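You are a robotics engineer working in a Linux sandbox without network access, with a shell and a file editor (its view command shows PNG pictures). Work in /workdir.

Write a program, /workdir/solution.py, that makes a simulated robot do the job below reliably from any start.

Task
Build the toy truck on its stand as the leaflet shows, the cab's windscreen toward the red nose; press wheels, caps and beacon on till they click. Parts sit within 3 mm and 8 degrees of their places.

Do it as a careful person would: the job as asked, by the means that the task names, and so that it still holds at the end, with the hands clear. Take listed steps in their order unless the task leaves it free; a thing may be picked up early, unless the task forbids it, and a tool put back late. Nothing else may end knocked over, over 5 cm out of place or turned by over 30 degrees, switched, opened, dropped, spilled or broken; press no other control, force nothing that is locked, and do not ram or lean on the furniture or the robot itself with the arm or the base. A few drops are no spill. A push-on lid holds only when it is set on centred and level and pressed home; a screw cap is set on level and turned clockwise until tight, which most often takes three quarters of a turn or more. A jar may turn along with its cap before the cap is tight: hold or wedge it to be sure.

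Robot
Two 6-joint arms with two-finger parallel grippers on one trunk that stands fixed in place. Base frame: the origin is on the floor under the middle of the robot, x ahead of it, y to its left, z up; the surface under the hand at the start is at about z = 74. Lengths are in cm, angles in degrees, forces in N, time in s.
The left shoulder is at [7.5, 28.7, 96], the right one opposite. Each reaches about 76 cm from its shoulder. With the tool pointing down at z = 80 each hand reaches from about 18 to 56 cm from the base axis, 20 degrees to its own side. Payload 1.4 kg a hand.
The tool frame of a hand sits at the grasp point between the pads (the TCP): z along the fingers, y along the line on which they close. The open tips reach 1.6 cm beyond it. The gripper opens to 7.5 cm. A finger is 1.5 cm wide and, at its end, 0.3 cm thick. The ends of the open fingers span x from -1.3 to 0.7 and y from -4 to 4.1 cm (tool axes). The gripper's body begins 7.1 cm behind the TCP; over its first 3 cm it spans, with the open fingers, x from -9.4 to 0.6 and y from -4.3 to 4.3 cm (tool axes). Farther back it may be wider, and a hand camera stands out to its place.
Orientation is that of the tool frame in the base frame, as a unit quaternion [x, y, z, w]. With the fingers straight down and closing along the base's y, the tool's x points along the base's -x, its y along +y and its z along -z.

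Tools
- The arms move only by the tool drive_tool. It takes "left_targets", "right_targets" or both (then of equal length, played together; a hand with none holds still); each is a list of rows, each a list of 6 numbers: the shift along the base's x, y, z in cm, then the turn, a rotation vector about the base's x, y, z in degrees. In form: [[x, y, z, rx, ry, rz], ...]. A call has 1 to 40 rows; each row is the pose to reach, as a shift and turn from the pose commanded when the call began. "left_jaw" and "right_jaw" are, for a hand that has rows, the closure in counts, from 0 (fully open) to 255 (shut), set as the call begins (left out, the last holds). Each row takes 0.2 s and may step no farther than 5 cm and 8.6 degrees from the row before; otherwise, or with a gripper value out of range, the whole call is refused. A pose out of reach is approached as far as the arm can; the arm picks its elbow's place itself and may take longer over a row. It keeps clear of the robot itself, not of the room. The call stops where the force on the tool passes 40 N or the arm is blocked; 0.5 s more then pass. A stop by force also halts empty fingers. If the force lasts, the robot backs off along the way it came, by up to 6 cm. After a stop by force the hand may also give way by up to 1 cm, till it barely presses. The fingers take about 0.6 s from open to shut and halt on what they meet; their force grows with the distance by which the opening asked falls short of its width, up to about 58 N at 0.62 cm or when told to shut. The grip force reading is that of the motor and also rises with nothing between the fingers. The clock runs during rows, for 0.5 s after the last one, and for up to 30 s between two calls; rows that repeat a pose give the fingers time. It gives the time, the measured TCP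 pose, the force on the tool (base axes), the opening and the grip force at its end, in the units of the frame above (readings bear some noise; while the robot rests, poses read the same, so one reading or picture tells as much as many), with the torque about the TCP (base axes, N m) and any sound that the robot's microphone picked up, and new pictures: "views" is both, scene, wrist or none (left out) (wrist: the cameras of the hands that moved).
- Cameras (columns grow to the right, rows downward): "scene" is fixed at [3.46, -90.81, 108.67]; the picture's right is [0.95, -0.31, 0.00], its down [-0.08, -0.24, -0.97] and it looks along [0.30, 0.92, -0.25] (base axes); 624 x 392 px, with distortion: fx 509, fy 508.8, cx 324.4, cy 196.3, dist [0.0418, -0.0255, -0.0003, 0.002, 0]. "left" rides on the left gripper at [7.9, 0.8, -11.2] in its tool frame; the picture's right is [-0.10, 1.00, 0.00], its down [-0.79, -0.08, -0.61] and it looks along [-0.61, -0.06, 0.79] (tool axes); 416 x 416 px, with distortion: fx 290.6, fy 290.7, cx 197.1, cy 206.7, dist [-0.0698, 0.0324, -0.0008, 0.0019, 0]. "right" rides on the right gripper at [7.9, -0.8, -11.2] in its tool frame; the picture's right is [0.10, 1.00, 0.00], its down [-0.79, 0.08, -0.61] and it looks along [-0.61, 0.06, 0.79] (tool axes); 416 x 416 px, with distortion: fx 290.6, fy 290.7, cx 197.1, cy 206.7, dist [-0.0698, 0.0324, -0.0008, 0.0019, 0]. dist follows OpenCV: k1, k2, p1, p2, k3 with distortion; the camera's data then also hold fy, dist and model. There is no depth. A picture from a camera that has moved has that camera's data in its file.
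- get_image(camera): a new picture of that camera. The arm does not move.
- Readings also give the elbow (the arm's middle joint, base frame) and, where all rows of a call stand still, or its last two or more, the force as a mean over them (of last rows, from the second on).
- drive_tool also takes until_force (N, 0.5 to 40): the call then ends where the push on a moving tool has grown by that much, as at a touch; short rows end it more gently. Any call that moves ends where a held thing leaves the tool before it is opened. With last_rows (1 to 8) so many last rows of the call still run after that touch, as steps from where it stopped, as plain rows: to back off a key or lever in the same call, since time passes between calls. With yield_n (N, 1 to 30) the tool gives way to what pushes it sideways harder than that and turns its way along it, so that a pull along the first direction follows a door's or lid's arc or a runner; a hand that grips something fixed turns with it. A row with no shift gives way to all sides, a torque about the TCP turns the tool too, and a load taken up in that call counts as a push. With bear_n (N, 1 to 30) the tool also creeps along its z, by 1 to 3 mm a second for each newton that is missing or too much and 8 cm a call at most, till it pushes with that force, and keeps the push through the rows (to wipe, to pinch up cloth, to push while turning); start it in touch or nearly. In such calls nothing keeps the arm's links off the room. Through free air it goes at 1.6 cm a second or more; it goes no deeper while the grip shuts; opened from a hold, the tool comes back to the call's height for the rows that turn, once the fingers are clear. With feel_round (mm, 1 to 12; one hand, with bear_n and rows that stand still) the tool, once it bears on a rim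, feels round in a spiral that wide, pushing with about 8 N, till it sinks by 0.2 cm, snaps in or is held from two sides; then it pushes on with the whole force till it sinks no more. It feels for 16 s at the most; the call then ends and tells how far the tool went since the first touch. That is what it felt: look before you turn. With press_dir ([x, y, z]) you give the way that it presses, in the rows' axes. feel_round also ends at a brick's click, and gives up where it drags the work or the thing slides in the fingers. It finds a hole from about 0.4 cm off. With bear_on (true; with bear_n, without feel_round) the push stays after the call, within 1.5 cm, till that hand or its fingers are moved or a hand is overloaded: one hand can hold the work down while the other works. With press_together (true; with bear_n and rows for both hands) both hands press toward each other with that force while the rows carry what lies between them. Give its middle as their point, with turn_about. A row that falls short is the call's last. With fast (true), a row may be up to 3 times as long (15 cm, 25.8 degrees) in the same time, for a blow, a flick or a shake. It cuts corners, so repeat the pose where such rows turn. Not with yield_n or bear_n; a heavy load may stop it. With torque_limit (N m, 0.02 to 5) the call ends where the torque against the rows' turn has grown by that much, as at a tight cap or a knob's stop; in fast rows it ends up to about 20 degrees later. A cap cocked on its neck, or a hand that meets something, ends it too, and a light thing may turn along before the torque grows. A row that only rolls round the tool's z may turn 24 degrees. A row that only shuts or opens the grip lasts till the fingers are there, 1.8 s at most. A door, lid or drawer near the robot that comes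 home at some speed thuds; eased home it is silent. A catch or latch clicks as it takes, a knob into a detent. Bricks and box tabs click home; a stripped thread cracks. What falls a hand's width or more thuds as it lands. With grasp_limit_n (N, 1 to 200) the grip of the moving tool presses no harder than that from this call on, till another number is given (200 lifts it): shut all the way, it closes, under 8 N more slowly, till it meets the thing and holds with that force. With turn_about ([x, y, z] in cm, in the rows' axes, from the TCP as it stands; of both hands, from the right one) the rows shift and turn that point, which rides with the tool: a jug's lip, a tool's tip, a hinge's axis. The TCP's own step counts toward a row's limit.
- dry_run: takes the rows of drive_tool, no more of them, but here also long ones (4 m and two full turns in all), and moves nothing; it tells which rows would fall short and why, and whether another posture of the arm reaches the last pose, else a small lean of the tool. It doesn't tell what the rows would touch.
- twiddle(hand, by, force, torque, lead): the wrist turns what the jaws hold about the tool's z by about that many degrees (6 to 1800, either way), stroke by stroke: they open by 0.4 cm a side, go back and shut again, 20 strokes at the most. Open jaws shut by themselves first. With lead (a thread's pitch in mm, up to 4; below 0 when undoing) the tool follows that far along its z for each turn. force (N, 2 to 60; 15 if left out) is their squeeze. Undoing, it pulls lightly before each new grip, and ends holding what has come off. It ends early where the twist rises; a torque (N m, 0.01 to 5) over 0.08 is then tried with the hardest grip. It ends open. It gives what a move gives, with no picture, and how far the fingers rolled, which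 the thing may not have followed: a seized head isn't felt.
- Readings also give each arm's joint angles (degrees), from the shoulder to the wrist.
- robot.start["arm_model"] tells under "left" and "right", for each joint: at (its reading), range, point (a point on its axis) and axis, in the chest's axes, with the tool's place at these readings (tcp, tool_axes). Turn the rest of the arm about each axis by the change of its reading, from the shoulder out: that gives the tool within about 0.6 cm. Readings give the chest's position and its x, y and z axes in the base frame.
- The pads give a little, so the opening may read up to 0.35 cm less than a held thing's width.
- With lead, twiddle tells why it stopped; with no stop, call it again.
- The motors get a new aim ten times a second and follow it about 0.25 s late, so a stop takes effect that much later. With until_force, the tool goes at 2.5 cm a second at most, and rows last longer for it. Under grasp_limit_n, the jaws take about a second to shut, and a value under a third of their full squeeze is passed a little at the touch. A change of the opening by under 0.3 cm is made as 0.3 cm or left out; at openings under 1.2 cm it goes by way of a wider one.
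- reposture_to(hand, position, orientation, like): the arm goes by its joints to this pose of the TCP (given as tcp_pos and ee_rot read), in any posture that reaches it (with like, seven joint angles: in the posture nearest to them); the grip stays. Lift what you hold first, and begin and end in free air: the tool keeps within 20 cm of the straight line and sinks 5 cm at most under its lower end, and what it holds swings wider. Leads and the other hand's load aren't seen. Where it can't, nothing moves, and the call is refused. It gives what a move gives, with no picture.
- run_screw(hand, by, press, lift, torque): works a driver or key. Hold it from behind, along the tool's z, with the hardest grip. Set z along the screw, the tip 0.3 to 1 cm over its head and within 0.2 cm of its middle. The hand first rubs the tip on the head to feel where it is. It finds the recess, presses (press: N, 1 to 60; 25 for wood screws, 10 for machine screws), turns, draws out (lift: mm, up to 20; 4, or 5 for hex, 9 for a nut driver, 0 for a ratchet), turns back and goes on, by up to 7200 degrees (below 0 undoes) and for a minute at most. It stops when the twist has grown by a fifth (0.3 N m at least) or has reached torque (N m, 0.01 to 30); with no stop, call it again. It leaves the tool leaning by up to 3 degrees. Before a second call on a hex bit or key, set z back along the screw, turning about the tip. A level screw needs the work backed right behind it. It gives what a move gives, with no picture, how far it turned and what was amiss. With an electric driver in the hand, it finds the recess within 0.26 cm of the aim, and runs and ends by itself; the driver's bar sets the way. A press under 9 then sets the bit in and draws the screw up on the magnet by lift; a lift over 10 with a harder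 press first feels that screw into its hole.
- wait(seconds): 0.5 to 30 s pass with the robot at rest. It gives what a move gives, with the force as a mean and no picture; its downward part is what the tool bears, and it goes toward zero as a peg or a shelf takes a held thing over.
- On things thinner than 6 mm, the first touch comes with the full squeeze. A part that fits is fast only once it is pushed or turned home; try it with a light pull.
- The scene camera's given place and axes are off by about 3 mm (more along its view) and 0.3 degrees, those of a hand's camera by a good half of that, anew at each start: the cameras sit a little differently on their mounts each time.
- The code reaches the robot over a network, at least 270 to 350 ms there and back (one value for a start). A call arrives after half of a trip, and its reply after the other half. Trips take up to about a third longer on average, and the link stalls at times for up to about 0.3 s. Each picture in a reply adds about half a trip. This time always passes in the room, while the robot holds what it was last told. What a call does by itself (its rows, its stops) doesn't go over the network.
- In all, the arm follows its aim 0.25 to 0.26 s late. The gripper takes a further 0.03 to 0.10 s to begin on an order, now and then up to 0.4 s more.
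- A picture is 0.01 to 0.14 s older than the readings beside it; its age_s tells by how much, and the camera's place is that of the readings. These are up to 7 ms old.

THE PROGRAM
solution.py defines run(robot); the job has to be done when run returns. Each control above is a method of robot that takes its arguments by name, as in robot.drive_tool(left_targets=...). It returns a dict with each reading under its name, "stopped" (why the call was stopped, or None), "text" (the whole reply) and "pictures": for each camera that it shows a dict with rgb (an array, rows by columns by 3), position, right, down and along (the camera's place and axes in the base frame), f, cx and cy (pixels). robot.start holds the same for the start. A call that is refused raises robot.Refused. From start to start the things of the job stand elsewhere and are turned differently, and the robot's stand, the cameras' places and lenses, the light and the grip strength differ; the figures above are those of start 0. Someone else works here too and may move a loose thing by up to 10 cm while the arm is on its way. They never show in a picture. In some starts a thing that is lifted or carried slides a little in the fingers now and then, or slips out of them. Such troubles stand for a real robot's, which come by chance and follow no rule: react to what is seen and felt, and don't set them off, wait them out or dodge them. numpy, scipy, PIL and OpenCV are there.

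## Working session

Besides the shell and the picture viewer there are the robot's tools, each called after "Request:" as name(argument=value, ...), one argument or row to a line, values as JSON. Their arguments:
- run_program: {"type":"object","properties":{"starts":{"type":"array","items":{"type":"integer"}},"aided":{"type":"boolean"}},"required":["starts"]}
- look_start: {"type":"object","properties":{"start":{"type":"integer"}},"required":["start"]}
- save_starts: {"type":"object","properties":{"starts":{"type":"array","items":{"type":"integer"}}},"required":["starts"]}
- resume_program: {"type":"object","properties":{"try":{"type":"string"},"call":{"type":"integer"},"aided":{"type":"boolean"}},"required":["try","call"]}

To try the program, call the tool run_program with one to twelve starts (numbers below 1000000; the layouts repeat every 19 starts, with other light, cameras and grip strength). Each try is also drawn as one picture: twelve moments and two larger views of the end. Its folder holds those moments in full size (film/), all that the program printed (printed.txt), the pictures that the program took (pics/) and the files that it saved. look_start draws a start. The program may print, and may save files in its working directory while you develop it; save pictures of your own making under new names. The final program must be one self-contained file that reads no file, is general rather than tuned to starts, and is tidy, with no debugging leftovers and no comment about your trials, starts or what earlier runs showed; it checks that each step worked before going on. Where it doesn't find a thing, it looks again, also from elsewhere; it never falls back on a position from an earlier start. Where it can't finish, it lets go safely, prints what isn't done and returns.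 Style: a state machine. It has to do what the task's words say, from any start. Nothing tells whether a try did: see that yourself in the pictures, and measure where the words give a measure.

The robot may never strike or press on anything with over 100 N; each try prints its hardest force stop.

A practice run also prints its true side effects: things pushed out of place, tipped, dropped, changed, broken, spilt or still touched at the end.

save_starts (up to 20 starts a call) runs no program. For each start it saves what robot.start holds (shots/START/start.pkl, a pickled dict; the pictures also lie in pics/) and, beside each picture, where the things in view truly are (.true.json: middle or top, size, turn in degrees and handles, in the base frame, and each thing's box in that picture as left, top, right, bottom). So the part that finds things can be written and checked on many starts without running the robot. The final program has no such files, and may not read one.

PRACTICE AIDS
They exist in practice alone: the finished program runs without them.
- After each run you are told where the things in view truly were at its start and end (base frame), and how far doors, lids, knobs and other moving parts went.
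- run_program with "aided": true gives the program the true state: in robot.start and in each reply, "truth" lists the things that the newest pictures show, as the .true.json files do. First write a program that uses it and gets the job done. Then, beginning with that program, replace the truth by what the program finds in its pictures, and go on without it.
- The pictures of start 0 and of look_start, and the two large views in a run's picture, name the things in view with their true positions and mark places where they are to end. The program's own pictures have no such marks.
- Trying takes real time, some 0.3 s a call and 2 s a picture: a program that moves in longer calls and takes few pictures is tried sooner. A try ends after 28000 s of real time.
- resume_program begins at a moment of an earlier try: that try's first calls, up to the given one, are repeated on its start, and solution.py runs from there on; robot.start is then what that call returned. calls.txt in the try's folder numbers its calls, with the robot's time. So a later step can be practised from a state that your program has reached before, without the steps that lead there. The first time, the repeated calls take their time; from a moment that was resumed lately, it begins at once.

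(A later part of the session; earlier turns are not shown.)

```bash
cd /workdir && cat src/c_parts.py; cat rec.py; cat e2.py; cat nn.sh
```

```text
# ---------------------------------------------------------------- the kit

TABLE_LEVEL, MAT_LEVEL, CHASSIS_LEVEL = 74.0, 75.1, 77.1
CORNERS = [(1, 1), (1, -1), (-1, 1), (-1, -1)]
POST_X, POST_Y, POST_HEIGHT = 8.4, 1.9, 3.5
AXLE_X = 2.06
MAT_BOX = (-33.85, 33.85, -19.45, 10.45)
ALONG_X = pose(rotation=axes_from(EZ, EX))
ALONG_Y = pose(rotation=axes_from(EX, EY))


def face(position, normal):
    """A frame on an upright face: x runs level along it, y up and z out."""
    return pose(position, axes_from(EZ, normal))


def chassis_shape():
    """x points to the nose, and the origin is on the plate's top."""
    solids = [box(-9.3, 9.3, -3.9, 3.9, -0.4, 0, 'wood')]
    for sx, sy in CORNERS:
        solids += fence(sx * 0.7, sx * 7.6, sy * 1.4, sy * 3.9, 0.2, 0.6, 'wood')
        solids.append(cylinder(0.24, 0, POST_HEIGHT, 'wood', sx * POST_X, sy * POST_Y, count=12))
    marks = [patch(rectangle(7.7, 9.3, *across), 0, 'red', 'any') for across in ((-3.9, -2.7), (-1.1, 1.1), (2.7, 3.9))]
    return Shape(solids, marks, step=0.25)


def stand_shape():
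    """The rail and the blocks between which the chassis lies loose, in its frame."""
    floor = MAT_LEVEL - CHASSIS_LEVEL
    solids = [box(-10.2, 10.2, -2.15, 2.15, floor, -0.4, 'wood')]
    for side in (1, -1):
        solids += [box(-1.6, 1.6, side * 4.0, side * 4.8, floor, 0, 'wood'),
                   box(side * 9.4, side * 10.2, -1.2, 1.2, -0.4, 0, 'wood')]
    return Shape(solids, step=0.25)


def mat_shape():
    """The mat, in the axes of the chassis that stands on it, with the origin on its top."""
    return Shape([], [patch(rectangle(*MAT_BOX), 0, 'mat', 'any')], step=1.0,
                 plain=[box(*MAT_BOX, TABLE_LEVEL - MAT_LEVEL, -0.02, 'wood')])


class Grid:
    """The lines that are printed on the mat, as stretches from one crossing to the next."""

    def __init__(self):
        across = [(x, y - 4.5, 0, 0, 1, 0) for x in range(-32, 33, 2) for y in range(-12, 13, 2)]
        along = [(x, y - 4.5, 0, 1, 0, 0) for x in range(-31, 32, 2) for y in range(-13, 14, 2)]
        self.points, self.tangents = np.hsplit(np.array(across + along, float), 2)
        self.spots = self.points[:, None] + np.linspace(-0.8, 0.8, 17)[:, None] * self.tangents[:, None]


def leaflet_shape():
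    """The leaflet on its easel, in the chassis's axes, with the origin at the middle of its foot."""
    lean = pose(rotation=turn(EX, 60 * DEG))
    outline = rectangle(-22, 22, 0, 30.5)
    return Shape([], [patch(outline, 0, 'white', 'any', lean)], step=1.0,
                 plain=[Solid(outline, -3, -0.02, 'white', frame=lean)])


def motor_shape():
    """x points to the gearbox end and z along the axle."""
    can = circle(1.0, count=28)
    can[:, 1] = can[:, 1].clip(-0.75, 0.75)
    can = can[np.sort(ConvexHull(can).vertices)]
    solids = [box(-0.54, 3.14, -1.08, 1.08, -0.93, 0.93, 'yellow'),
              Solid(can, -2.66, -0.54, 'grey', smooth=True, frame=ALONG_X),
              Solid(can, -3.13, -2.66, 'black', smooth=True, frame=ALONG_X),
              cylinder(0.44, 0.93, 1.33, 'any', AXLE_X, count=12),
              cylinder(0.26, 1.33, 2.23, 'any', AXLE_X, count=12)]
    return Shape(solids, step=0.15)


def wheel_shape():
    """z points out of the closed face."""
    hole = patch(circle(0.28, count=16), 0, 'any', 'red', pose((0, 0, -0.78), turn(EX, np.pi)))
    return Shape([cylinder(2.08, -0.54, 0.54, 'black', count=48), cylinder(2.02, 0.54, 0.78, 'red', count=48),
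                  cylinder(2.02, -0.78, -0.54, 'red', count=48)], [hole], creases=False)


def sleeve_shape(colour, radius, length, hole, top=None):
    """A spacer or, with a bevelled top of some colour, a cap or beacon: the hole is at the end toward -z."""
    below = pose((0, 0, -length / 2), turn(EX, np.pi))
    marks = [patch(circle(hole, count=12), 0, 'any', colour, below)]
    if not top:
        marks.append(patch(circle(hole, count=12), length / 2, 'any', colour))
        return Shape([cylinder(radius, -length / 2, length / 2, colour)], marks, step=0.12)
    marks.append(patch(circle(radius - 0.02), length / 2 - 0.06, top, 'any'))
    return Shape([cylinder(radius, -length / 2, length / 2 - 0.08, colour)], marks, step=0.12,
                 plain=[cylinder(radius - 0.14, length / 2 - 0.08, length / 2, top)])


def cab_shape():
    """x points out of the windscreen, and the origin is in the middle of the box."""
    marks = [patch(rectangle(-1.87, 1.87, 0.1, 1.45), 0, 'any', 'orange', face((2.0, 0, 0), EX))]
    for side in (1, -1):
        marks.append(patch(rectangle(-side * 0.12, -side * 1.54, 0.2, 1.4), 0, 'any', 'orange',
                           face((0, side * 2.3, 0), side * EY)))
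    return Shape([box(-2.0, 2.0, -2.3, 2.3, -1.8, 1.8, 'orange'), cylinder(0.24, 1.8, 2.6, 'any', count=12)], marks)


def battery_shape():
    return Shape([box(low, high, -1.3, 1.3, -0.8, 0.8, colour)
                  for low, high, colour in ((-2.3, -0.73, 'black'), (-0.73, 0.73, 'white'), (0.73, 2.3, 'black'))])


def deck_shape():
    """x points to the cab's frame, and the origin is on the plate's top."""
    solids = ([box(-9.3, 9.3, -2.8, 2.8, -0.4, 0, 'white')] + fence(2.3, 6.9, -2.6, 2.6, 0.2, 0.5, 'orange')
              + fence(-6.2, -1.0, -1.6, 1.6, 0.2, 0.5, 'wood'))
    marks = [patch(circle(0.28, sx * POST_X, sy * POST_Y, 12), 0, 'any', 'white') for sx, sy in CORNERS]
    return Shape(solids, marks, step=0.25)


class Kind:
    """A sort of part: its shape, the colour it is found by, the ways it can rest on a level and the grip (N) it bears."""

    def __init__(self, name, count, shape, colour, rests, sizes=None, anchor=(0, 0, 0), spun=False, period=360, grip=200):
        self.name, self.count, self.shape, self.colour, self.grip = name, count, shape, colour, grip
        self.colours = {solid.colours[0] for solid in shape.solids} - {'any'}
        self.sizes, self.anchor, self.spun, self.period = sizes, np.array(anchor, float), spun, period
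        self.rests = []
        for rotation in rests:
            upright = spun and abs(rotation[2, 2]) > 0.99
            yaws = [0.0] if upright else np.arange(0, period, 20) * DEG
            self.rests.append((rotation, -(shape.corners @ rotation[2]).min(), yaws))

    def __repr__(self):
        return self.name

    def apart(self, frame, other):
        """How far two poses are from taking up the same room."""
        if self.spun:
            return (np.linalg.norm(frame[:3, 3] - other[:3, 3])
                    + self.shape.radius * np.linalg.norm(np.cross(frame[:3, 2], other[:3, 2])))
        twists = [twist_between(frame @ flat_pose(0, 0, 0, angle * DEG), other) for angle in range(0, 360, self.period)]
        return min(np.linalg.norm(twist[:3]) + self.shape.radius * np.linalg.norm(twist[3:]) / 2 for twist in twists)


def rolled(*degrees):
    return [turn(EX, angle * DEG) for angle in degrees]


def pitched(*degrees):
    return [turn(EY, angle * DEG) for angle in degrees]


GRID = Grid()
CHASSIS = Kind('chassis', 1, chassis_shape(), 'wood', [])
STAND = Kind('stand', 1, stand_shape(), 'wood', [])
MAT = Kind('mat', 1, mat_shape(), 'mat', [])
LEAFLET = Kind('leaflet', 1, leaflet_shape(), 'white', [])
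DECK = Kind('deck', 1, deck_shape(), 'orange', rolled(0), (1.5, 16), anchor=(4.6, 0, 0.3))
MOTOR = Kind('motor', 4, motor_shape(), 'yellow', rolled(0, 90, -90, 140, -140) + pitched(90, -90), (2, 22), anchor=(1.3, 0, 0))
WHEEL = Kind('wheel', 4, wheel_shape(), 'red', rolled(0, 90), (2, 26), spun=True)
SPACER = Kind('spacer', 4, sleeve_shape('blue', 0.64, 2.28, 0.27), 'blue', rolled(0, 90), (0.6, 6), spun=True, period=180)
CAP = Kind('cap', 4, sleeve_shape('grey', 0.64, 1.4, 0.25, 'white'), 'bright', rolled(0, 90), (0.5, 4.5), spun=True)
BEACON = Kind('beacon', 1, sleeve_shape('green', 0.79, 1.5, 0.25, 'green'), 'green', rolled(0, 90), (0.8, 7), spun=True)
CAB = Kind('cab', 1, cab_shape(), 'orange', rolled(0, 90, -90) + pitched(90, -90), (7, 45), grip=7)
BATTERY = Kind('battery', 1, battery_shape(), 'bright', rolled(0, 90), (1.5, 9), period=180)
LOOSE_KINDS = [DECK, MOTOR, WHEEL, CAB, SPACER, BEACON, CAP, BATTERY]
HOLLOW, SLEEVES = [WHEEL, CAP, BEACON], [SPACER, CAP, BEACON]
HALF_TURNS = {kind: pose(rotation=turn(EZ if kind is CAB else EX, np.pi)) for kind in HOLLOW + [CAB, MOTOR]}
WINDOWS = np.array([(2.0, across, 0.8, 1, 0, 0) for across in (-1.2, 0, 1.2)]
                   + [(along, 2.3 * side, 0.8, 0, side, 0) for side in (1, -1) for along in (0.55, 0.85, 1.15)])

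# ---------------------------------------------------------------- the robot's own parts

PLATFORM = Shape([], plain=[box(-30, 16.8, -45, 45, 79, 86.3, 'black'), box(-12, 8, -9, 9, 79, 170, 'black')])
FINGER_OUTLINES = [([(0.56, 1.6), (-0.64, 1.6), (-2.78, -1.2), (0.6, -1.2)], 0.27, 0.75),
                   ([(0.6, -1.2), (-2.9, -1.2), (-6.2, -4.0), (0.6, -4.0)], 0.75, 1.75),
                   ([(0.6, -4.0), (-6.2, -4.0), (-9.4, -5.1), (-9.4, -7.1), (0.6, -7.1)], 2.4, 2.4)]


def finger_solids(side, opening):
    """The sections of one finger in the tool frame, from its tip back."""
    frame = pose((0, side * (opening / 2 + 0.03), 0), np.column_stack([EX, -side * EZ, side * EY]))
    solids = []
    for outline, thin, thick in FINGER_OUTLINES:
        outline = np.array(outline)[::-side]
        heights = np.interp(outline[:, 1], [outline[:, 1].min(), outline[:, 1].max()], [thick, thin])
        solids.append(Solid(outline * [1, -side], 0, heights, 'black', frame=frame))
    return solids


@lru_cache(maxsize=200)
def finger_shape(opening):
    """Both fingers and the gripper's body, as the hand's own camera sees them."""
    left, right = finger_solids(1, opening), finger_solids(-1, opening)
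    return Shape([left[0], right[0]], plain=left[1:] + right[1:] + [box(-9.4, 0.8, -6.4, 6.4, -10, -5.6, 'black')],
                 creases=False)


@lru_cache(maxsize=200)
def hand_shape(side, opening):
    """The room that a hand takes up, with its wrist and camera, and with some to spare far from the tips."""
    camera = pose((7.9, 0.78 * side, -11.3), axes_from([-0.79, -0.08 * side, -0.61], [-0.61, -0.06 * side, 0.79]))
    reach = opening / 2 + 2.7
    body = [box(-9.7, 0.8, -reach, reach, -7.1, -4.9, 'black'), box(-9.4, 0.8, -5.0, 5.0, -8.6, -7.1, 'black'),
            box(-9.0, -1.0, -3.4, 3.4, -11.4, -8.6, 'black'), cylinder(3.2, -19.5, -11.4, 'black', -4.4, count=8),
            box(-2.0, 8.0, -1.2, 1.2, -13.0, -11.4, 'black'), box(-1.3, 1.3, -1.3, 1.3, -2.5, 0.3, 'black', frame=camera)]
    return Shape(finger_solids(1, opening) + finger_solids(-1, opening) + body, step=0.45)
import pickle, time, traceback, os, sys, types, re
np.set_printoptions(precision=2,suppress=True,linewidth=220)
cv2.setNumThreads(1)
START=int(re.findall(r'start(\d+)',os.getcwd())[0]) if 'start' in os.getcwd() else -1
class Limit(BaseException): pass
class Rec:
    def __init__(s,robot):
        s.robot=robot; s.start=robot.start; s.Refused=robot.Refused; s.log=[]; s.t0=time.time(); s.inside=0; s.n=0; s.keep('start',{},robot.start)
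    def keep(s,n,kw,r):
        r=dict(r); r['pictures']={k:dict(p,rgb=cv2.imencode('.png',p['rgb'],[cv2.IMWRITE_PNG_COMPRESSION,1])[1]) for k,p in r.get('pictures',{}).items() if k!='scene'}
        s.last=r
        with open('log.pkl','ab') as f: pickle.dump((n,kw,r),f)
    def __getattr__(s,name):
        if name.startswith('__'): raise AttributeError(name)
        def call(**kw):
            if s.n>=s.limit or os.path.exists('/workdir/STOP'): raise Limit('dev limit')
            t=time.time(); r=getattr(s.robot,name)(**kw); s.inside+=time.time()-t; s.n+=1; s.keep(name,kw,r)
            note('  #%d %s stop=%s'%(s.n,name,r.get('stopped'))) if r.get('stopped') else None
            return r
        return call
KINDS={k.name:k for k in [CHASSIS,STAND,MAT,LEAFLET]+LOOSE_KINDS}
class Pk(pickle.Pickler):
    def persistent_id(s,o):
        if isinstance(o,Kind): return ('kind',o.name)
        if isinstance(o,Shape):
            for k in KINDS.values():
                if k.shape is o: return ('shape',k.name)
        if isinstance(o,Rec): return ('robot',0)
        if isinstance(o,(View,Patch,Edges)): return ('none',0)
        if isinstance(o,type) and globals().get(o.__name__) is o and o.__module__==Job.__module__: return ('class',o.__name__)
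        if isinstance(o,dict) and 'pictures' in o: return ('dict',{k:v for k,v in o.items() if k!='pictures'})
class Up(pickle.Unpickler):
    def persistent_load(s,p):
        return {'kind':lambda:KINDS[p[1]],'shape':lambda:KINDS[p[1]].shape,'robot':lambda:s.robot,'none':lambda:None,'class':lambda:globals()[p[1]],'dict':lambda:p[1]}[p[0]]()
def note(*a):
    with open('notes.txt','a') as f: print(*a,file=f)
def checkpoint(job,robot,state):
    os.makedirs('ck',exist_ok=True)
    for l in job.scene.lenses.values(): l.__dict__.setdefault('x',0)
    maps={h:(l.__dict__.pop('maps'),l.__dict__.pop('inside')) for h,l in job.scene.lenses.items()}
    with open('ck/%d.pkl'%robot.n,'wb') as f: Pk(f).dump((job,state))
    for h,l in job.scene.lenses.items(): l.maps,l.inside=maps[h]
    if not os.path.exists('ck/maps.pkl'): pickle.dump(maps,open('ck/maps.pkl','wb'))
Thing.doubted=Thing.astray=False; Job.mishap=False
def restore(folder,n,robot):
    u=Up(open('%s/ck/%d.pkl'%(folder,n),'rb')); u.robot=robot; job,state=u.load(); maps=pickle.load(open(folder+'/ck/maps.pkl','rb'))
    for h,l in job.scene.lenses.items(): l.maps,l.inside=maps[h]
    if robot: robot.n=n; open('first.txt','w').write(str(n))
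    return job,state
def brief(v): return ' '.join('%s:%.0f,%.0f/%d/%.0f%s'%(str(k)[:3],100*x.quality,100*x.match,x.support,x.surprise,'' if x.taken else '!') for k,x in v.fits.items() if x.expected>8 and k.kind not in (MAT,LEAFLET))
ROBOT=[None]
_observe=Scene.observe
def _obs(self,hand,picture,*a):
    v=_observe(self,hand,picture,*a); n=ROBOT[0].n; note("  #%d %s %s%s"%(n,hand[0],"" if v.anchored else "NOGRID ",brief(v)))
    with open('seen.pkl','ab') as f: pickle.dump((n,hand,v.camera,self.lenses[hand].casts[-15:],self.frame(hand),self.openings[hand],[(t.kind.name,self.frame(t),t in v.fits and v.fits[t].taken) for t in self.things]),f)
    return v
Scene.observe=_obs
def extra(r): return ' | '.join(l for l in r['text'].split('\n') if not re.match(r'(left|right|chest|clock|head|stops so|taken)',l) or 'out of reach' in l)[:200]
NAMES={'drive motor':'motor','bottle cap wheel':'wheel','spacer':'spacer','post cap':'cap','truck cab':'cab','battery pack':'battery','truck deck':'deck','beacon':'beacon'}
def true_err(job,t):
    tr=ROBOT[0].last.get('truth') or []; tr=tr.get('things',[]) if isinstance(tr,dict) else tr
    c=apply(job.scene.frame(t),t.shape.middle); d=[np.array(x['centre'])-c for x in tr if NAMES.get(x['name'])==t.kind.name]
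    return min(d,key=np.linalg.norm) if d else None
def offs(job):
    if not job.thing or not job.seat or job.spin is None or job.thing not in job.scene.things: return ''
    seat=job.seat; F=job.scene.frame(job.thing); S=seat.pose()@job.spin; B=job.scene.frame(seat.base.thing)[:3,:3]
    tw=twist_between(S,F); r=job.hand.reading; h=job.hand.name
    ang=angle_between(F[:3,2],S[:3,2])/DEG if job.thing.kind.spun else B.T@tw[3:]/DEG
    return '#%d off %s ang %s F %s w %.2f %s'%(ROBOT[0].n,B.T@tw[:3],np.round(ang,1),(B.T@np.array(r[h+'_ft_force'])).round(0),r[h+'_grip_width'],extra(r))
STATES='survey choose look_over search study plan pick put_down bring insert release check squeeze press recover inspect finish'.split()
def wrap(name):
    f=getattr(Job,name)
    def g(self):
        if name not in ('choose','plan','release'): checkpoint(self,ROBOT[0],name)
        note('%s @%d %s %s'%(name,ROBOT[0].n,self.thing,self.hand))
        if name=='release': note('  I in',offs(self))
        try: r=f(self)
        except Setback as e: note('  SETBACK @%d %s: %s'%(ROBOT[0].n,name,e)); raise
        except Exception as e: note('  SETBACK CRASH @%d %s: %s'%(ROBOT[0].n,name,traceback.format_exc())); print('CRASH',traceback.format_exc()[-300:]); raise
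        if name=='plan' and self.move and r==self.pick:
            m=self.move; note('  move',self.thing,m.hand,'w',m.width,'cost %.1f'%m.cost,'z',(m.source@m.grasp)[:3,2],(m.target@m.grasp)[:3,2],'from',m.source[:3,3].round(1),'to',m.target[:3,3].round(1),'seat' if m.seat else 'rest')
        if name=='survey' and getattr(ROBOT[0],'survey_only',0): report(self); return None
        if name=='check': note('  I sits',self.thing,offs(self))
        return r
    g.__name__=name; setattr(Job,name,g)
def after(cls,name,fn):
    f=getattr(cls,name)
    def g(self,*a,**k):
        r=f(self,*a,**k)
        try: fn(self,r,*a)
        except Exception as e: note('  LOGERR',name,e)
        return r
    setattr(cls,name,g)
JOB=[None]
def report(job):
    checkpoint(job,ROBOT[0],'choose')
    print('count',' '.join('%s%d'%(k.name[:3],len(job.scene.of_kind(k))) for k in LOOSE_KINDS if len(job.scene.of_kind(k))!=k.count),'leaflet',bool(job.scene.leaflet))
after(Job,'line_up',lambda s,r,o:note('  I mouth',s.thing,offs(s)))
after(Hand,'advance',lambda s,r,*a:note('  I   adv',offs(JOB[0])) if s.load and JOB[0].seat and JOB[0].spin is not None else None)
after(Hand,'push',lambda s,r,*a:note('  I push #%d'%ROBOT[0].n,r,a[2],s.tool[:3,3]-a[0][:3,3],extra(s.reading)))
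after(Hand,'shut',lambda s,r,*a:note('  I jaws #%d'%ROBOT[0].n,s.opening,s.reading[s.name+'_finger_force'],extra(s.reading)))
after(Job,'verdict',lambda s,r,seat:note('  I verdict #%d'%ROBOT[0].n,seat.kind,r,s.scene.filling(s.hand.view,seat.thing,seat.pose())))
after(Scene,'relocate',lambda s,r,v,t,*d:r and note('  relocate #%d'%ROBOT[0].n,t,brief(v)))
def start_job(robot,resume=None,limit=1500,prepare=None,survey_only=0):
    r=Rec(robot); r.survey_only=survey_only; ROBOT[0]=r; r.limit=limit
    for s in STATES: wrap(s)
    try:
        if resume: job,state=restore('/workdir/runs/'+resume[0],resume[1],r); state=resume[2] if len(resume)>2 else state
        else: job,state=Job(r),'find_chassis'
        JOB[0]=job
        if prepare: prepare(job)
        job.run(getattr(job,state))
    except (Exception,Limit): print(traceback.format_exc()[-400:]); note(traceback.format_exc())
    print('calls',r.n,'real %.0f cpu %.0f'%(time.time()-r.t0,time.process_time()))
def run(robot): start_job(robot,limit=900)
#!/bin/bash
# nn.sh run from to [width]
awk -v a=$2 -v b=$3 '{ if (match($0,/[#@][0-9]+/)) n=substr($0,RSTART+1,RLENGTH-1)+0; if (n>=a && n<=b) print }' runs/$1/notes.txt | grep -vE '^(choose|release|plan|recover|bring|insert|check|pick) @' | grep -vE "${5:-^  #[0-9]+ [lr] }" | sed -E 's/ +/ /g; s/\[ /[/g; s/ \]/]/g' | cut -c1-${4:-170}
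```

```bash
cd /workdir && cat ck.py; cat t96.py; cat t101.py; ./nn.sh 025_start43 585 615 200 XXXX
```

```text
from replay import *
import re
exec(open('/workdir/rec.py').read())
def note(*a): print(*a)
ROBOT[0]=type('R',(),{'n':0})()
def ck(run,n): return restore('/workdir/runs/'+run,n,None)
_LOGS={}
def getview(run,n,hand=None):
    d='runs/'+run
    if d not in _LOGS: _LOGS[d]=records(d+'/log.pkl'),records(d+'/seen.pkl'),int(open(d+'/first.txt').read()) if os.path.exists(d+'/first.txt') else 0
    log,seen,first=_LOGS[d]
    while not log[n-first][2]['pictures']: n+=1
    pics=log[n-first][2]['pictures']; h=hand or list(pics)[0]; p=dict(pics[h]); p['rgb']=cv2.imdecode(p['rgb'],1)
    s=[s for s in seen if s[0]==n and s[1]==h][-1]; L=Lens(p); L.casts=list(s[3]); v=View(L,p,s[2]); v.hand=h; v.n=n
    v.tool=s[4]; v.opening=s[5]; v.things=[(KINDS[k],f) for k,f,_ in s[6]]; v.reading=log[n-first][2]
    return v
def held(v,kind): return min((t for t in v.things if t[0] is kind),key=lambda t:np.linalg.norm(t[1][:3,3]-v.tool[:3,3]))
def blk(v,t): return [(k.shape,f) for k,f in v.things if f is not t[1]]+[(finger_shape(round(v.opening,1)),v.tool)]
from ck import *
import sys,time,glob
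def scene_at(run,n):
    v=getview(run,n); sc=Scene.__new__(Scene); v.things=[t for t in v.things]
    lead=[f for k,f in v.things if k is DECK and f[2,3]>79.5 and np.linalg.norm(f[:3,3]-v.tool[:3,3])>6] or [f for k,f in v.things if k is CHASSIS]
    sc.lead=0; sc.frame=lambda k:lead[0]; return v,sc
if __name__=='__main__':
  ims=[]
  for a in sys.argv[1:]:
    run,n,kind=a.split(':'); run=run.replace('_','_start'); v,sc=scene_at(run,int(n)); kind=KINDS[kind]
    oth=[(k.shape,f) for k,f in v.things if not(k is CAP and np.linalg.norm(f[:2,3]-[46.2,0.3])<1)]+[(finger_shape(round(v.opening,1)),v.tool)]
    sc.blockers=lambda h:oth; t=time.time(); fits,r=sc.find_on_truck(v,kind); print(a,'%.1fs'%(time.time()-t),np.round(r,2))
    for f in fits: print('   sh %.2f'%f.share,'%.2f %.2f %.0f/%.0f s%.0f'%(f.quality,f.match,f.support,f.expected,f.surprise),f.frame[:3,3],f.frame[:3,2],'shade %.2f'%Patch(v,kind,v.project(f.frame[:3,3]),[]).shading(f.frame))
    
    if not fits: continue
    f=fits[0]; p=v.project(f.frame[:3,3]).astype(int); c=np.clip(p-60,0,310)
    ims.append(draw(v,[(kind.shape,f.frame)],3,[c[0],c[1],c[0]+120,c[1]+120],text=a))
  sheet(ims,'v/a.png',4,1)
from ck import *
import sys
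run=sys.argv[1].replace('_','_start'); L=records('runs/'+run+'/log.pkl'); S={s[0]:s for s in records('runs/'+run+'/seen.pkl')}; kind=sys.argv[2]
def things(r):
    tr=r.get('truth') or []; return tr.get('things',[]) if isinstance(tr,dict) else tr
for n in range(int(sys.argv[3]),int(sys.argv[4])+1):
    if n not in S: continue
    s=S[n]; print(n,'tool',s[4][:3,3].round(2),'z',s[4][:3,2].round(2),'w',s[5],'est',[apply(f,KINDS[k].shape.middle).round(2) for k,f,_ in s[6] if k==kind],'true',[(x['centre'],x.get('yaw_deg',x.get('turn')),x.get('size')) for x in things(L[n][2]) if NAMES.get(x['name'])==kind])
 #585 r cab:64,85/90/4 bea:68,89/66/0
 I jaws #587 3.94 7.2 
 #588 r cab:75,91/76/7 bea:62,82/58/1
 #589 r cab:75,90/87/1 bea:73,94/70/0
 #590 r dec:52,92/68/4 sta:56,86/31/2 cha:61,81/30/2 cab:71,85/82/1 mot:53,86/8/1 mot:55,79/11/1 bat:64,76/18/1 whe:69,92/17/2 whe:53,87/14/0 whe:61,82/13/4 spa:58,99/11/0 cap:47,85/33/1 cap:23,58/16/
 #591 r dec:51,90/61/4 sta:51,83/28/4 cha:61,84/29/1 cab:72,85/83/0 mot:59,86/8/1 mot:59,82/10/0 bat:55,75/15/2 whe:58,81/23/1 whe:55,83/13/0 whe:62,78/11/2 spa:68,89/14/0 cap:41,83/24/0 cap:29,59/18/
 #592 r dec:51,93/57/1 sta:45,74/26/6 cha:60,82/28/1 cab:55,81/64/1 mot:62,86/9/1 mot:61,90/12/0 bat:56,74/15/3 whe:68,87/36/2 whe:44,68/9/1 whe:60,78/10/2 spa:71,100/13/0 cap:50,89/19/0 cap:30,55/18/
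 #593 r dec:49,91/55/5 sta:46,76/26/7 cha:62,82/29/0 cab:53,77/61/0 mot:65,86/9/1 mot:57,78/11/0 bat:52,74/14/3 whe:68,88/36/1 whe:43,67/9/0 whe:60,80/10/1 spa:78,98/13/0 cap:48,85/21/0 cap:30,60/19/0
 #594 r dec:54,92/64/3 sta:48,82/29/7 cha:60,84/29/0 cab:68,82/78/1 mot:60,86/10/0 mot:68,98/14/0 bat:55,74/15/1 whe:66,88/29/0 whe:57,88/13/0 whe:56,77/10/2 spa:67,95/13/0 cap:44,83/31/0 cap:29,61/19
 #595 r dec:57,91/67/1 sta:47,80/27/5 cha:56,81/26/0 cab:67,84/77/1 mot:65,87/9/0 mot:70,97/13/1 bat:61,74/16/1 whe:73,90/38/2 whe:30,61/6/0 whe:68,84/11/2 spa:70,100/13/0 cap:44,88/21/1 cap:27,58/17/
 #596 r dec:53,92/67/8 sta:45,78/25/5 cha:60,84/28/0 cab:71,86/81/1 mot:57,85/8/1 mot:69,97/13/1 bat:59,75/16/2 whe:65,90/21/1 whe:51,85/13/0 whe:62,81/12/1 spa:68,94/13/0 cap:45,84/32/0 cap:30,66/20/
 #597 r dec:59,90/69/1 sta:45,82/26/4 cha:60,83/28/0 cab:58,83/66/2 mot:66,89/9/0 mot:71,98/14/1 bat:59,74/16/1 whe:73,92/39/1 whe:30,65/6/0 whe:66,83/11/2 spa:70,93/13/0 cap:45,91/22/1 cap:25,61/17/1
 #598 r dec:60,92/72/0 sta:44,78/25/4 cha:61,85/28/0 cab:69,86/79/2 mot:58,85/8/0 mot:71,98/13/1 bat:63,75/17/1 whe:67,88/28/1 whe:34,72/7/0 whe:64,79/12/2 spa:74,100/13/0 cap:44,86/31/0 cap:28,60/19/
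 I mouth cab #598 off [-0.11 -0. 1.01] ang [1.6 0.2 -0.] F [-0. -1. 0.] w 3.94 
 #599 r dec:54,89/62/2 sta:46,84/27/3 cha:61,85/28/0 cab:44,64/39/1 mot:67,89/10/0 mot:74,97/15/1 bat:60,77/16/1 whe:70,89/36/0 whe:33,83/6/0 whe:60,80/9/2 spa:76,100/14/0 cap:42,89/22/0 cap:29,66/20/
 I adv #599 off [-0.08 -0. 0.24] ang [1.8 0.3 -0.] F [-2. 3. 3.] w 3.94 
 I in #599 off [-0.08 -0. 0.24] ang [1.8 0.3 -0.] F [-2. 3. 3.] w 3.94 
 #601 r dec:56,93/76/1 sta:50,83/30/2 cha:61,84/30/0 cab:57,73/86/6 mot:57,86/9/0 mot:70,97/14/0 bat:62,77/17/2 whe:65,91/17/0 whe:47,89/12/0 whe:64,85/16/1 spa:62,99/12/0 cap:50,90/35/0 cap:27,73/19/
 I verdict #601 cab False 0.79033655
 #602 r dec:57,74/102/3 sta:49,67/42/2 cha:29,57/50/2! cab:4,22/6/1! mot:65,86/12/1 mot:56,74/30/0 mot:43,60/20/0 mot:65,80/29/0 bat:21,41/5/1! whe:69,85/37/0 whe:62,97/23/0 whe:75,90/35/1 whe:61,90/2
 I verdict #602 cab False 0.5555896
 SETBACK @602 check: the cab does not sit in its place
study @602 cab right
 #603 r dec:39,54/46/3! sta:42,89/22/0 cha:57,90/23/1 mot:30,72/5/0! mot:28,61/7/0 whe:67,94/34/1 whe:50,98/13/0 whe:75,95/10/0 whe:59,91/14/0 spa:13,92/1/0! cap:53,96/38/0 cap:24,65/16/1 cab:2,8/2/0!
look_over @603 cab right
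 #604 r dec:62,77/88/2 sta:55,72/20/2 cha:24,60/22/1 mot:81,93/42/1 mot:8,12/3/1! mot:63,87/29/0 bat:38,72/12/7 whe:36,46/7/1! whe:60,92/21/0 whe:60,77/26/1 cap:30,64/8/0 cap:57,88/40/2
 #605 r dec:39,49/68/2! sta:45,81/33/1 cha:63,86/33/0 mot:39,46/10/0! mot:27,74/5/0! mot:23,48/8/1! mot:87,92/23/0 bat:12,19/1/0! whe:63,88/32/1 whe:54,90/18/0 whe:71,84/14/0 whe:55,89/17/0 spa:11,93/
 #606 r dec:51,71/72/2 sta:44,69/27/0 cha:37,64/22/1 mot:36,47/15/1! mot:38,51/16/2! mot:64,82/28/0 bat:37,69/11/4 whe:44,55/13/0 whe:63,93/22/0 whe:77,96/36/0 cap:20,81/4/0! cap:59,91/41/0
 #607 r dec:47,70/89/2 sta:59,89/59/0 cha:35,71/49/1 mot:48,63/21/1 mot:46,67/25/4 mot:17,27/8/1! mot:75,94/33/0 bat:45,93/7/2 whe:65,85/33/0 whe:58,97/20/0 whe:78,94/36/1 whe:59,96/14/0 cap:28,60/19/
search @607 cab right
 #608 r sta:73,90/11/0 cha:32,71/17/1 whe:53,81/13/0 whe:41,91/9/0 spa:52,65/10/0 cap:22,23/2/0! bea:68,88/73/0
 #609 r dec:69,99/23/0 sta:63,97/25/1 cha:45,93/34/2 spa:89,95/19/3 spa:89,100/20/0 cap:18,89/2/0! cap:41,68/10/0
 #610 r dec:34,46/5/2! sta:82,96/24/0 cha:17,32/5/0! spa:12,26/1/0! spa:3,4/0/0! cap:8,16/3/0! bea:48,83/50/1
search @610 cab right
 #611 r dec:55,70/95/3 sta:63,86/50/1 cha:25,68/28/6 mot:55,85/16/7 mot:22,57/4/2! mot:17,50/4/7! mot:73,99/20/2 bat:41,86/7/7 whe:55,69/31/3 whe:23,43/8/1! whe:66,77/18/0 whe:16,41/4/5! spa:8,76/0/0!
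 #612 r dec:56,83/108/8 sta:60,78/53/0 cha:35,65/53/2 mot:72,77/34/0 mot:87,99/39/1 mot:64,87/30/2 bat:59,87/21/6 whe:50,86/19/1 whe:40,64/16/1 whe:28,53/11/1! spa:76,100/14/0 spa:60,100/10/0 cap:23,4
study @612 cab right
 #613 r dec:54,92/43/1 sta:83,91/25/0 cha:58,83/20/2 mot:45,95/12/2 bat:68,86/21/12 whe:37,59/4/3! whe:21,80/2/2! whe:47,74/26/1 spa:75,100/7/0 cap:33,73/21/1 cap:25,89/3/0! cab:50,76/102/4
 #614 r dec:55,95/29/0 sta:51,80/23/3 cha:49,90/16/1 mot:27,85/7/1 bat:61,76/4/1! whe:71,90/8/1 whe:78,90/39/2 cap:36,72/25/1 cab:70,80/108/5
 #615 r dec:35,80/15/0 sta:42,82/13/1 cha:51,89/22/7 mot:38,97/8/1 mot:37,71/8/5 whe:67,83/33/4 whe:59,83/31/3 cab:68,83/88/2 bea:76,94/82/0
```

```bash
cd /workdir && for r in runs/025_start* runs/023_start*; do grep -E -B2 "I in #" $r/notes.txt | grep -A2 adv | paste - - - - | grep -E "release @[0-9]+ (cab|battery)" | sed -E 's/ +/ /g' | awk -v r=$r '{print r, $0}' | cut -c6-150; done
```

```text
025_start38  I adv #512 off [-0.05 -0. 0.17] ang [0.2 0.2 0.3] F [ 0. -1. 1.] w 2.50 	release @512 battery right	 I in #512 off [-0.05 -0. 0.17] 
025_start38  I adv #525 off [ 0.01 0. -0.01] ang [-0.1 -0.4 -0.1] F [-1. 3. 3.] w 4.52 	release @525 cab right	 I in #525 off [ 0.01 0. -0.01] an
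025_start39  I adv #459 off [0.03 0.03 0.1 ] ang [-0.2 0. -0.2] F [ 2. -3. -0.] w 2.48 	release @459 battery right	 I in #459 off [0.03 0.03 0.1 
025_start39  I adv #474 off [-0.04 0.03 -0.02] ang [ 0.1 -0. 0.1] F [-1. 2. 0.] w 3.92 	release @474 cab right	 I in #474 off [-0.04 0.03 -0.02] 
025_start40  I adv #429 off [-0. 0.03 0.11] ang [ 0.1 -0.2 -0.1] F [-0. 1. 4.] w 2.48 	release @429 battery right	 I in #429 off [-0. 0.03 0.11] 
025_start40  I adv #443 off [0.01 0.01 0.01] ang [-0.1 -0.1 0.1] F [1. 0. 1.] w 3.92 	release @443 cab right	 I in #443 off [0.01 0.01 0.01] ang 
025_start41  I adv #422 off [0.01 0.02 0.17] ang [-0.1 0.1 0. ] F [ 0. -0. 1.] w 2.49 	release @422 battery right	 I in #422 off [0.01 0.02 0.17]
025_start41  I adv #440 off [0.01 0.06 0.05] ang [ 0.3 -0.4 0.1] F [-0. 1. 1.] w 4.54 	release @440 cab right	 I in #440 off [0.01 0.06 0.05] ang
025_start42  I adv #473 off [-0.02 -0.02 0.04] ang [ 0.2 0.2 -0.1] F [-0. -0. 3.] w 4.49 	release @473 battery right	 I in #473 off [-0.02 -0.02 
025_start42  I adv #487 off [-0.02 -0.03 0.01] ang [-0. -0.3 0.2] F [ 2. -3. -0.] w 4.54 	release @487 cab right	 I in #487 off [-0.02 -0.03 0.01
025_start43  I adv #579 off [0. 0.05 0.24] ang [ 0.3 0.2 -0.1] F [-1. -0. 1.] w 2.49 	release @579 battery left	 I in #579 off [0. 0.05 0.24] ang
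025_start43  I adv #599 off [-0.08 -0. 0.24] ang [ 1.8 0.3 -0. ] F [-2. 3. 3.] w 3.94 	release @599 cab right	 I in #599 off [-0.08 -0. 0.24] ang
025_start43  I adv #650 off [ 0.05 -0.05 0.08] ang [ 0.4 -0.2 -0. ] F [0. 0. 2.] w 4.54 	release @650 cab right	 I in #650 off [ 0.05 -0.05 0.08]
025_start45  I adv #484 off [ 0.04 -0.01 0.08] ang [ 0.2 0.2 -0.1] F [-0. -0. 1.] w 4.49 	release @484 battery right	 I in #484 off [ 0.04 -0.01 
025_start45  I adv #498 off [-0.06 -0.02 0.12] ang [ 0. -0.1 0. ] F [0. 0. 0.] w 4.53 	release @498 cab right	 I in #498 off [-0.06 -0.02 0.12] a
025_start46  I adv #462 off [-0.04 -0.03 0.01] ang [ 0.2 0.2 -0. ] F [-4. 5. 4.] w 4.48 	release @462 battery right	 I in #462 off [-0.04 -0.03 0
025_start46  I adv #477 off [-0.03 -0.06 0.02] ang [-0.2 -0.3 0. ] F [-1. 1. 1.] w 4.56 	release @477 cab right	 I in #477 off [-0.03 -0.06 0.02]
025_start49  I adv #483 off [0.04 0.02 0.11] ang [-0. -0.2 0.1] F [ 0. -1. 0.] w 2.50 	release @483 battery left	 I in #483 off [0.04 0.02 0.11] 
025_start49  I adv #512 off [ 0.02 -0.03 -0.02] ang [-0.1 -0.1 0.2] F [-1. -2. 2.] w 4.52 	release @512 cab left	 I in #512 off [ 0.02 -0.03 -0.0
025_start52  I adv #528 off [0.01 0.07 0.14] ang [0. 0.2 0.1] F [-1. 0. 1.] w 2.47 	release @528 battery right	 I in #528 off [0.01 0.07 0.14] an
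025_start52  I adv #542 off [-0.02 -0.01 0.04] ang [-0.2 0.1 0.1] F [-0. 0. -0.] w 3.94 	release @542 cab right	 I in #542 off [-0.02 -0.01 0.04]
025_start56  I adv #433 off [-0.03 -0.04 -0.02] ang [-0. 0.2 0.1] F [-2. 4. 5.] w 4.49 	release @433 battery right	 I in #433 off [-0.03 -0.04 -0
025_start56  I adv #447 off [-0.01 -0.06 0.02] ang [-0.2 -0.1 -0.1] F [ 1. -2. 0.] w 4.54 	release @447 cab right	 I in #447 off [-0.01 -0.06 0.0
025_start85  I adv #591 off [ 0. -0. 0.05] ang [-0.1 -0.3 0.2] F [-1. -8. 0.] w 2.49 	release @591 battery left	 I in #591 off [ 0. -0. 0.05] ang
025_start85  I adv #621 off [-0.01 0.01 0.04] ang [ 0.1 -0.2 -0. ] F [-1. -4. 1.] w 4.54 	release @621 cab left	 I in #621 off [-0.01 0.01 0.04] 
023_start22  I adv #439 off [0.03 0.03 0.07] ang [0. 0. 0.] F [-3. 2. 5.] w 2.48 	release @439 battery right	 I in #439 off [0.03 0.03 0.07] ang 
023_start22  I adv #454 off [-0.03 -0.01 0.01] ang [-0.2 -0.3 0.4] F [ 2. -1. 0.] w 4.53 	release @454 cab right	 I in #454 off [-0.03 -0.01 0.01
023_start24  I adv #659 off [-0.01 -0.01 0.1 ] ang [-0.2 -0.4 -0.1] F [-1. -4. 2.] w 2.49 	release @659 battery left	 I in #659 off [-0.01 -0.01 
023_start24  I adv #697 off [-0.02 0.01 0.13] ang [0.2 0. 0.1] F [ 0. -1. 1.] w 4.53 	release @697 cab right	 I in #697 off [-0.02 0.01 0.13] ang
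023_start30  I adv #670 off [ 0.06 -0.06 0.07] ang [-0. -0.4 -0.1] F [-0. 1. 2.] w 2.48 	release @670 battery left	 I in #670 off [ 0.06 -0.06 0.
023_start30  I adv #701 off [-0.03 -0.01 -0.05] ang [-0. -0.4 0.1] F [ 2. 4. -1.] w 4.52 	release @701 cab left	 I in #701 off [-0.03 -0.01 -0.05
023_start31  I adv #471 off [-0.04 0.1 0.23] ang [ 0.2 -0.2 -0.1] F [0. 1. 1.] w 4.49 	release @471 battery right	 I in #471 off [-0.04 0.1 0.23]
023_start31  I adv #484 off [ 0. -0.02 -0.02] ang [-0. -0.4 -0.1] F [-1. 1. 3.] w 4.56 	release @484 cab right	 I in #484 off [ 0. -0.02 -0.02] a
023_start32  I adv #467 off [-0.04 0.01 0.13] ang [-0.1 0.1 -0.1] F [3. 2. 3.] w 2.50 	release @467 battery left	 I in #467 off [-0.04 0.01 0.13]
023_start32  I adv #492 off [-0.02 0.04 0.28] ang [ 0.1 0.2 -0.2] F [ 3. -5. 0.] w 3.93 	release @492 cab right	 I in #492 off [-0.02 0.04 0.28] 
023_start44  I adv #582 off [0.07 0.05 0.1 ] ang [-0.1 -0.4 0.2] F [-1. -5. 1.] w 2.50 	release @582 battery left	 I in #582 off [0.07 0.05 0.1 ]
023_start44  I adv #607 off [-0.06 0.02 -0.07] ang [0.1 0.2 0.2] F [ 2. -4. 3.] w 4.54 	release @607 cab right	 I in #607 off [-0.06 0.02 -0.07] 
023_start54  I adv #540 off [-0.02 0.04 0.03] ang [-0. -0.4 0.3] F [-2. -6. 1.] w 2.50 	release @540 battery left	 I in #540 off [-0.02 0.04 0.03
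023_start54  I adv #556 off [-0.01 -0.03 0.04] ang [-0.1 -0. 0.1] F [ 2. -3. 2.] w 4.53 	release @556 cab right	 I in #556 off [-0.01 -0.03 0.04]
023_start55  I adv #497 off [-0.07 0.01 0.11] ang [0.1 0.6 0. ] F [-1. 2. 1.] w 2.48 	release @497 battery right	 I in #497 off [-0.07 0.01 0.11]
023_start55  I adv #511 off [-0.03 0.02 0.14] ang [-0. -0.3 -0. ] F [ 1. -2. 0.] w 3.93 	release @511 cab right	 I in #511 off [-0.03 0.02 0.14] 
023_start66  I adv #581 off [ 0.06 -0.07 0.22] ang [ 0.1 -0.6 -0.1] F [1. 4. 2.] w 2.49 	release @581 battery left	 I in #581 off [ 0.06 -0.07 0.
023_start66  I adv #595 off [-0.04 0. 0.08] ang [-0.1 0. -0.1] F [ 2. -3. 0.] w 3.96 	release @595 cab right	 I in #595 off [-0.04 0. 0.08] ang [
```

```bash
cd /workdir && export OMP_NUM_THREADS=1 OPENBLAS_NUM_THREADS=1 && python3 show.py 025_start43 4 1 - 601 602 603 604 605 606 607 608 && python3 t101.py 025_43 cab 599 612 | cut -c1-220; sed -n 1,140p src/d_vision.py | grep -nE "def |class "
```

```text
599 tool [52.7  -3.3  82.66] z [ 0.35  0.02 -0.94] w 3.94 est [array([53.28, -3.28, 82.23])] true [([52.9, -3.0, 82.5], None, [4.0, 4.6, 4.4])]
601 tool [52.61 -3.32 85.31] z [ 0.36  0.03 -0.93] w 4.54 est [array([53.37, -3.35, 82.03])] true [([53.0, -3.1, 82.3], None, [4.0, 4.6, 4.4])]
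602 tool [49.61 -5.4  89.05] z [ 0.37  0.2  -0.9 ] w 4.54 est [array([53.35, -3.35, 82.03])] true [([51.4, -2.7, 82.6], None, [4.0, 4.6, 4.4])]
603 tool [48.75 -0.24 85.48] z [ 0.6  -0.38 -0.7 ] w 4.54 est [] true [([51.4, -2.7, 82.6], None, [4.0, 4.6, 4.4])]
604 tool [49.24  4.8  84.15] z [ 0.42  0.17 -0.89] w 4.54 est [] true [([51.4, -2.7, 82.6], None, [4.0, 4.6, 4.4])]
605 tool [49.2  -0.56 83.52] z [ 0.57 -0.24 -0.79] w 4.54 est [] true [([51.4, -2.7, 82.6], None, [4.0, 4.6, 4.4])]
606 tool [48.82  5.38 83.77] z [ 0.52  0.03 -0.85] w 4.54 est [] true [([51.4, -2.7, 82.6], None, [4.0, 4.6, 4.4])]
607 tool [49.44 -2.42 84.39] z [ 0.45  0.06 -0.89] w 4.54 est [] true [([51.7, -3.3, 82.6], None, [4.0, 4.6, 4.4])]
608 tool [ 46.07 -16.98  86.42] z [ 0.46 -0.22 -0.86] w 4.54 est [] true [([50.6, -3.9, 82.6], None, [4.0, 4.6, 4.4])]
609 tool [ 51.54 -17.51  83.75] z [ 0.   -0.01 -1.  ] w 4.54 est [] true [([50.6, -3.9, 82.6], None, [4.0, 4.6, 4.4])]
610 tool [ 48.01 -15.96  81.85] z [ 0.46 -0.46 -0.76] w 4.54 est [] true [([44.1, 2.2, 77.1], None, [4.0, 4.6, 4.4])]
611 tool [47.24 -3.42 85.57] z [ 0.52 -0.1  -0.85] w 4.54 est [] true [([44.1, 2.2, 77.1], None, [4.0, 4.6, 4.4])]
612 tool [49.93 -7.29 85.07] z [ 0.3   0.29 -0.91] w 4.54 est [] true [([44.1, 2.2, 77.1], None, [4.0, 4.6, 4.4])]
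8:def chroma(rgb):
14:def colour_shares(rgb):
37:class Lens:
40:    def __init__(self, picture):
53:    def develop(self, picture):
65:class View:
68:    def __init__(self, lens, picture, camera):
77:    def share(self, colour):
80:    def project(self, points):
84:    def rays(self, pixels):
88:    def on_level(self, pixels, height):
92:    def strange_slopes(self, others):
101:    def sees(self, points, others=()):
118:def sample(image, pixels):
123:class Edges:
128:    def __init__(self, view, shape, frame, reach, others=()):
```

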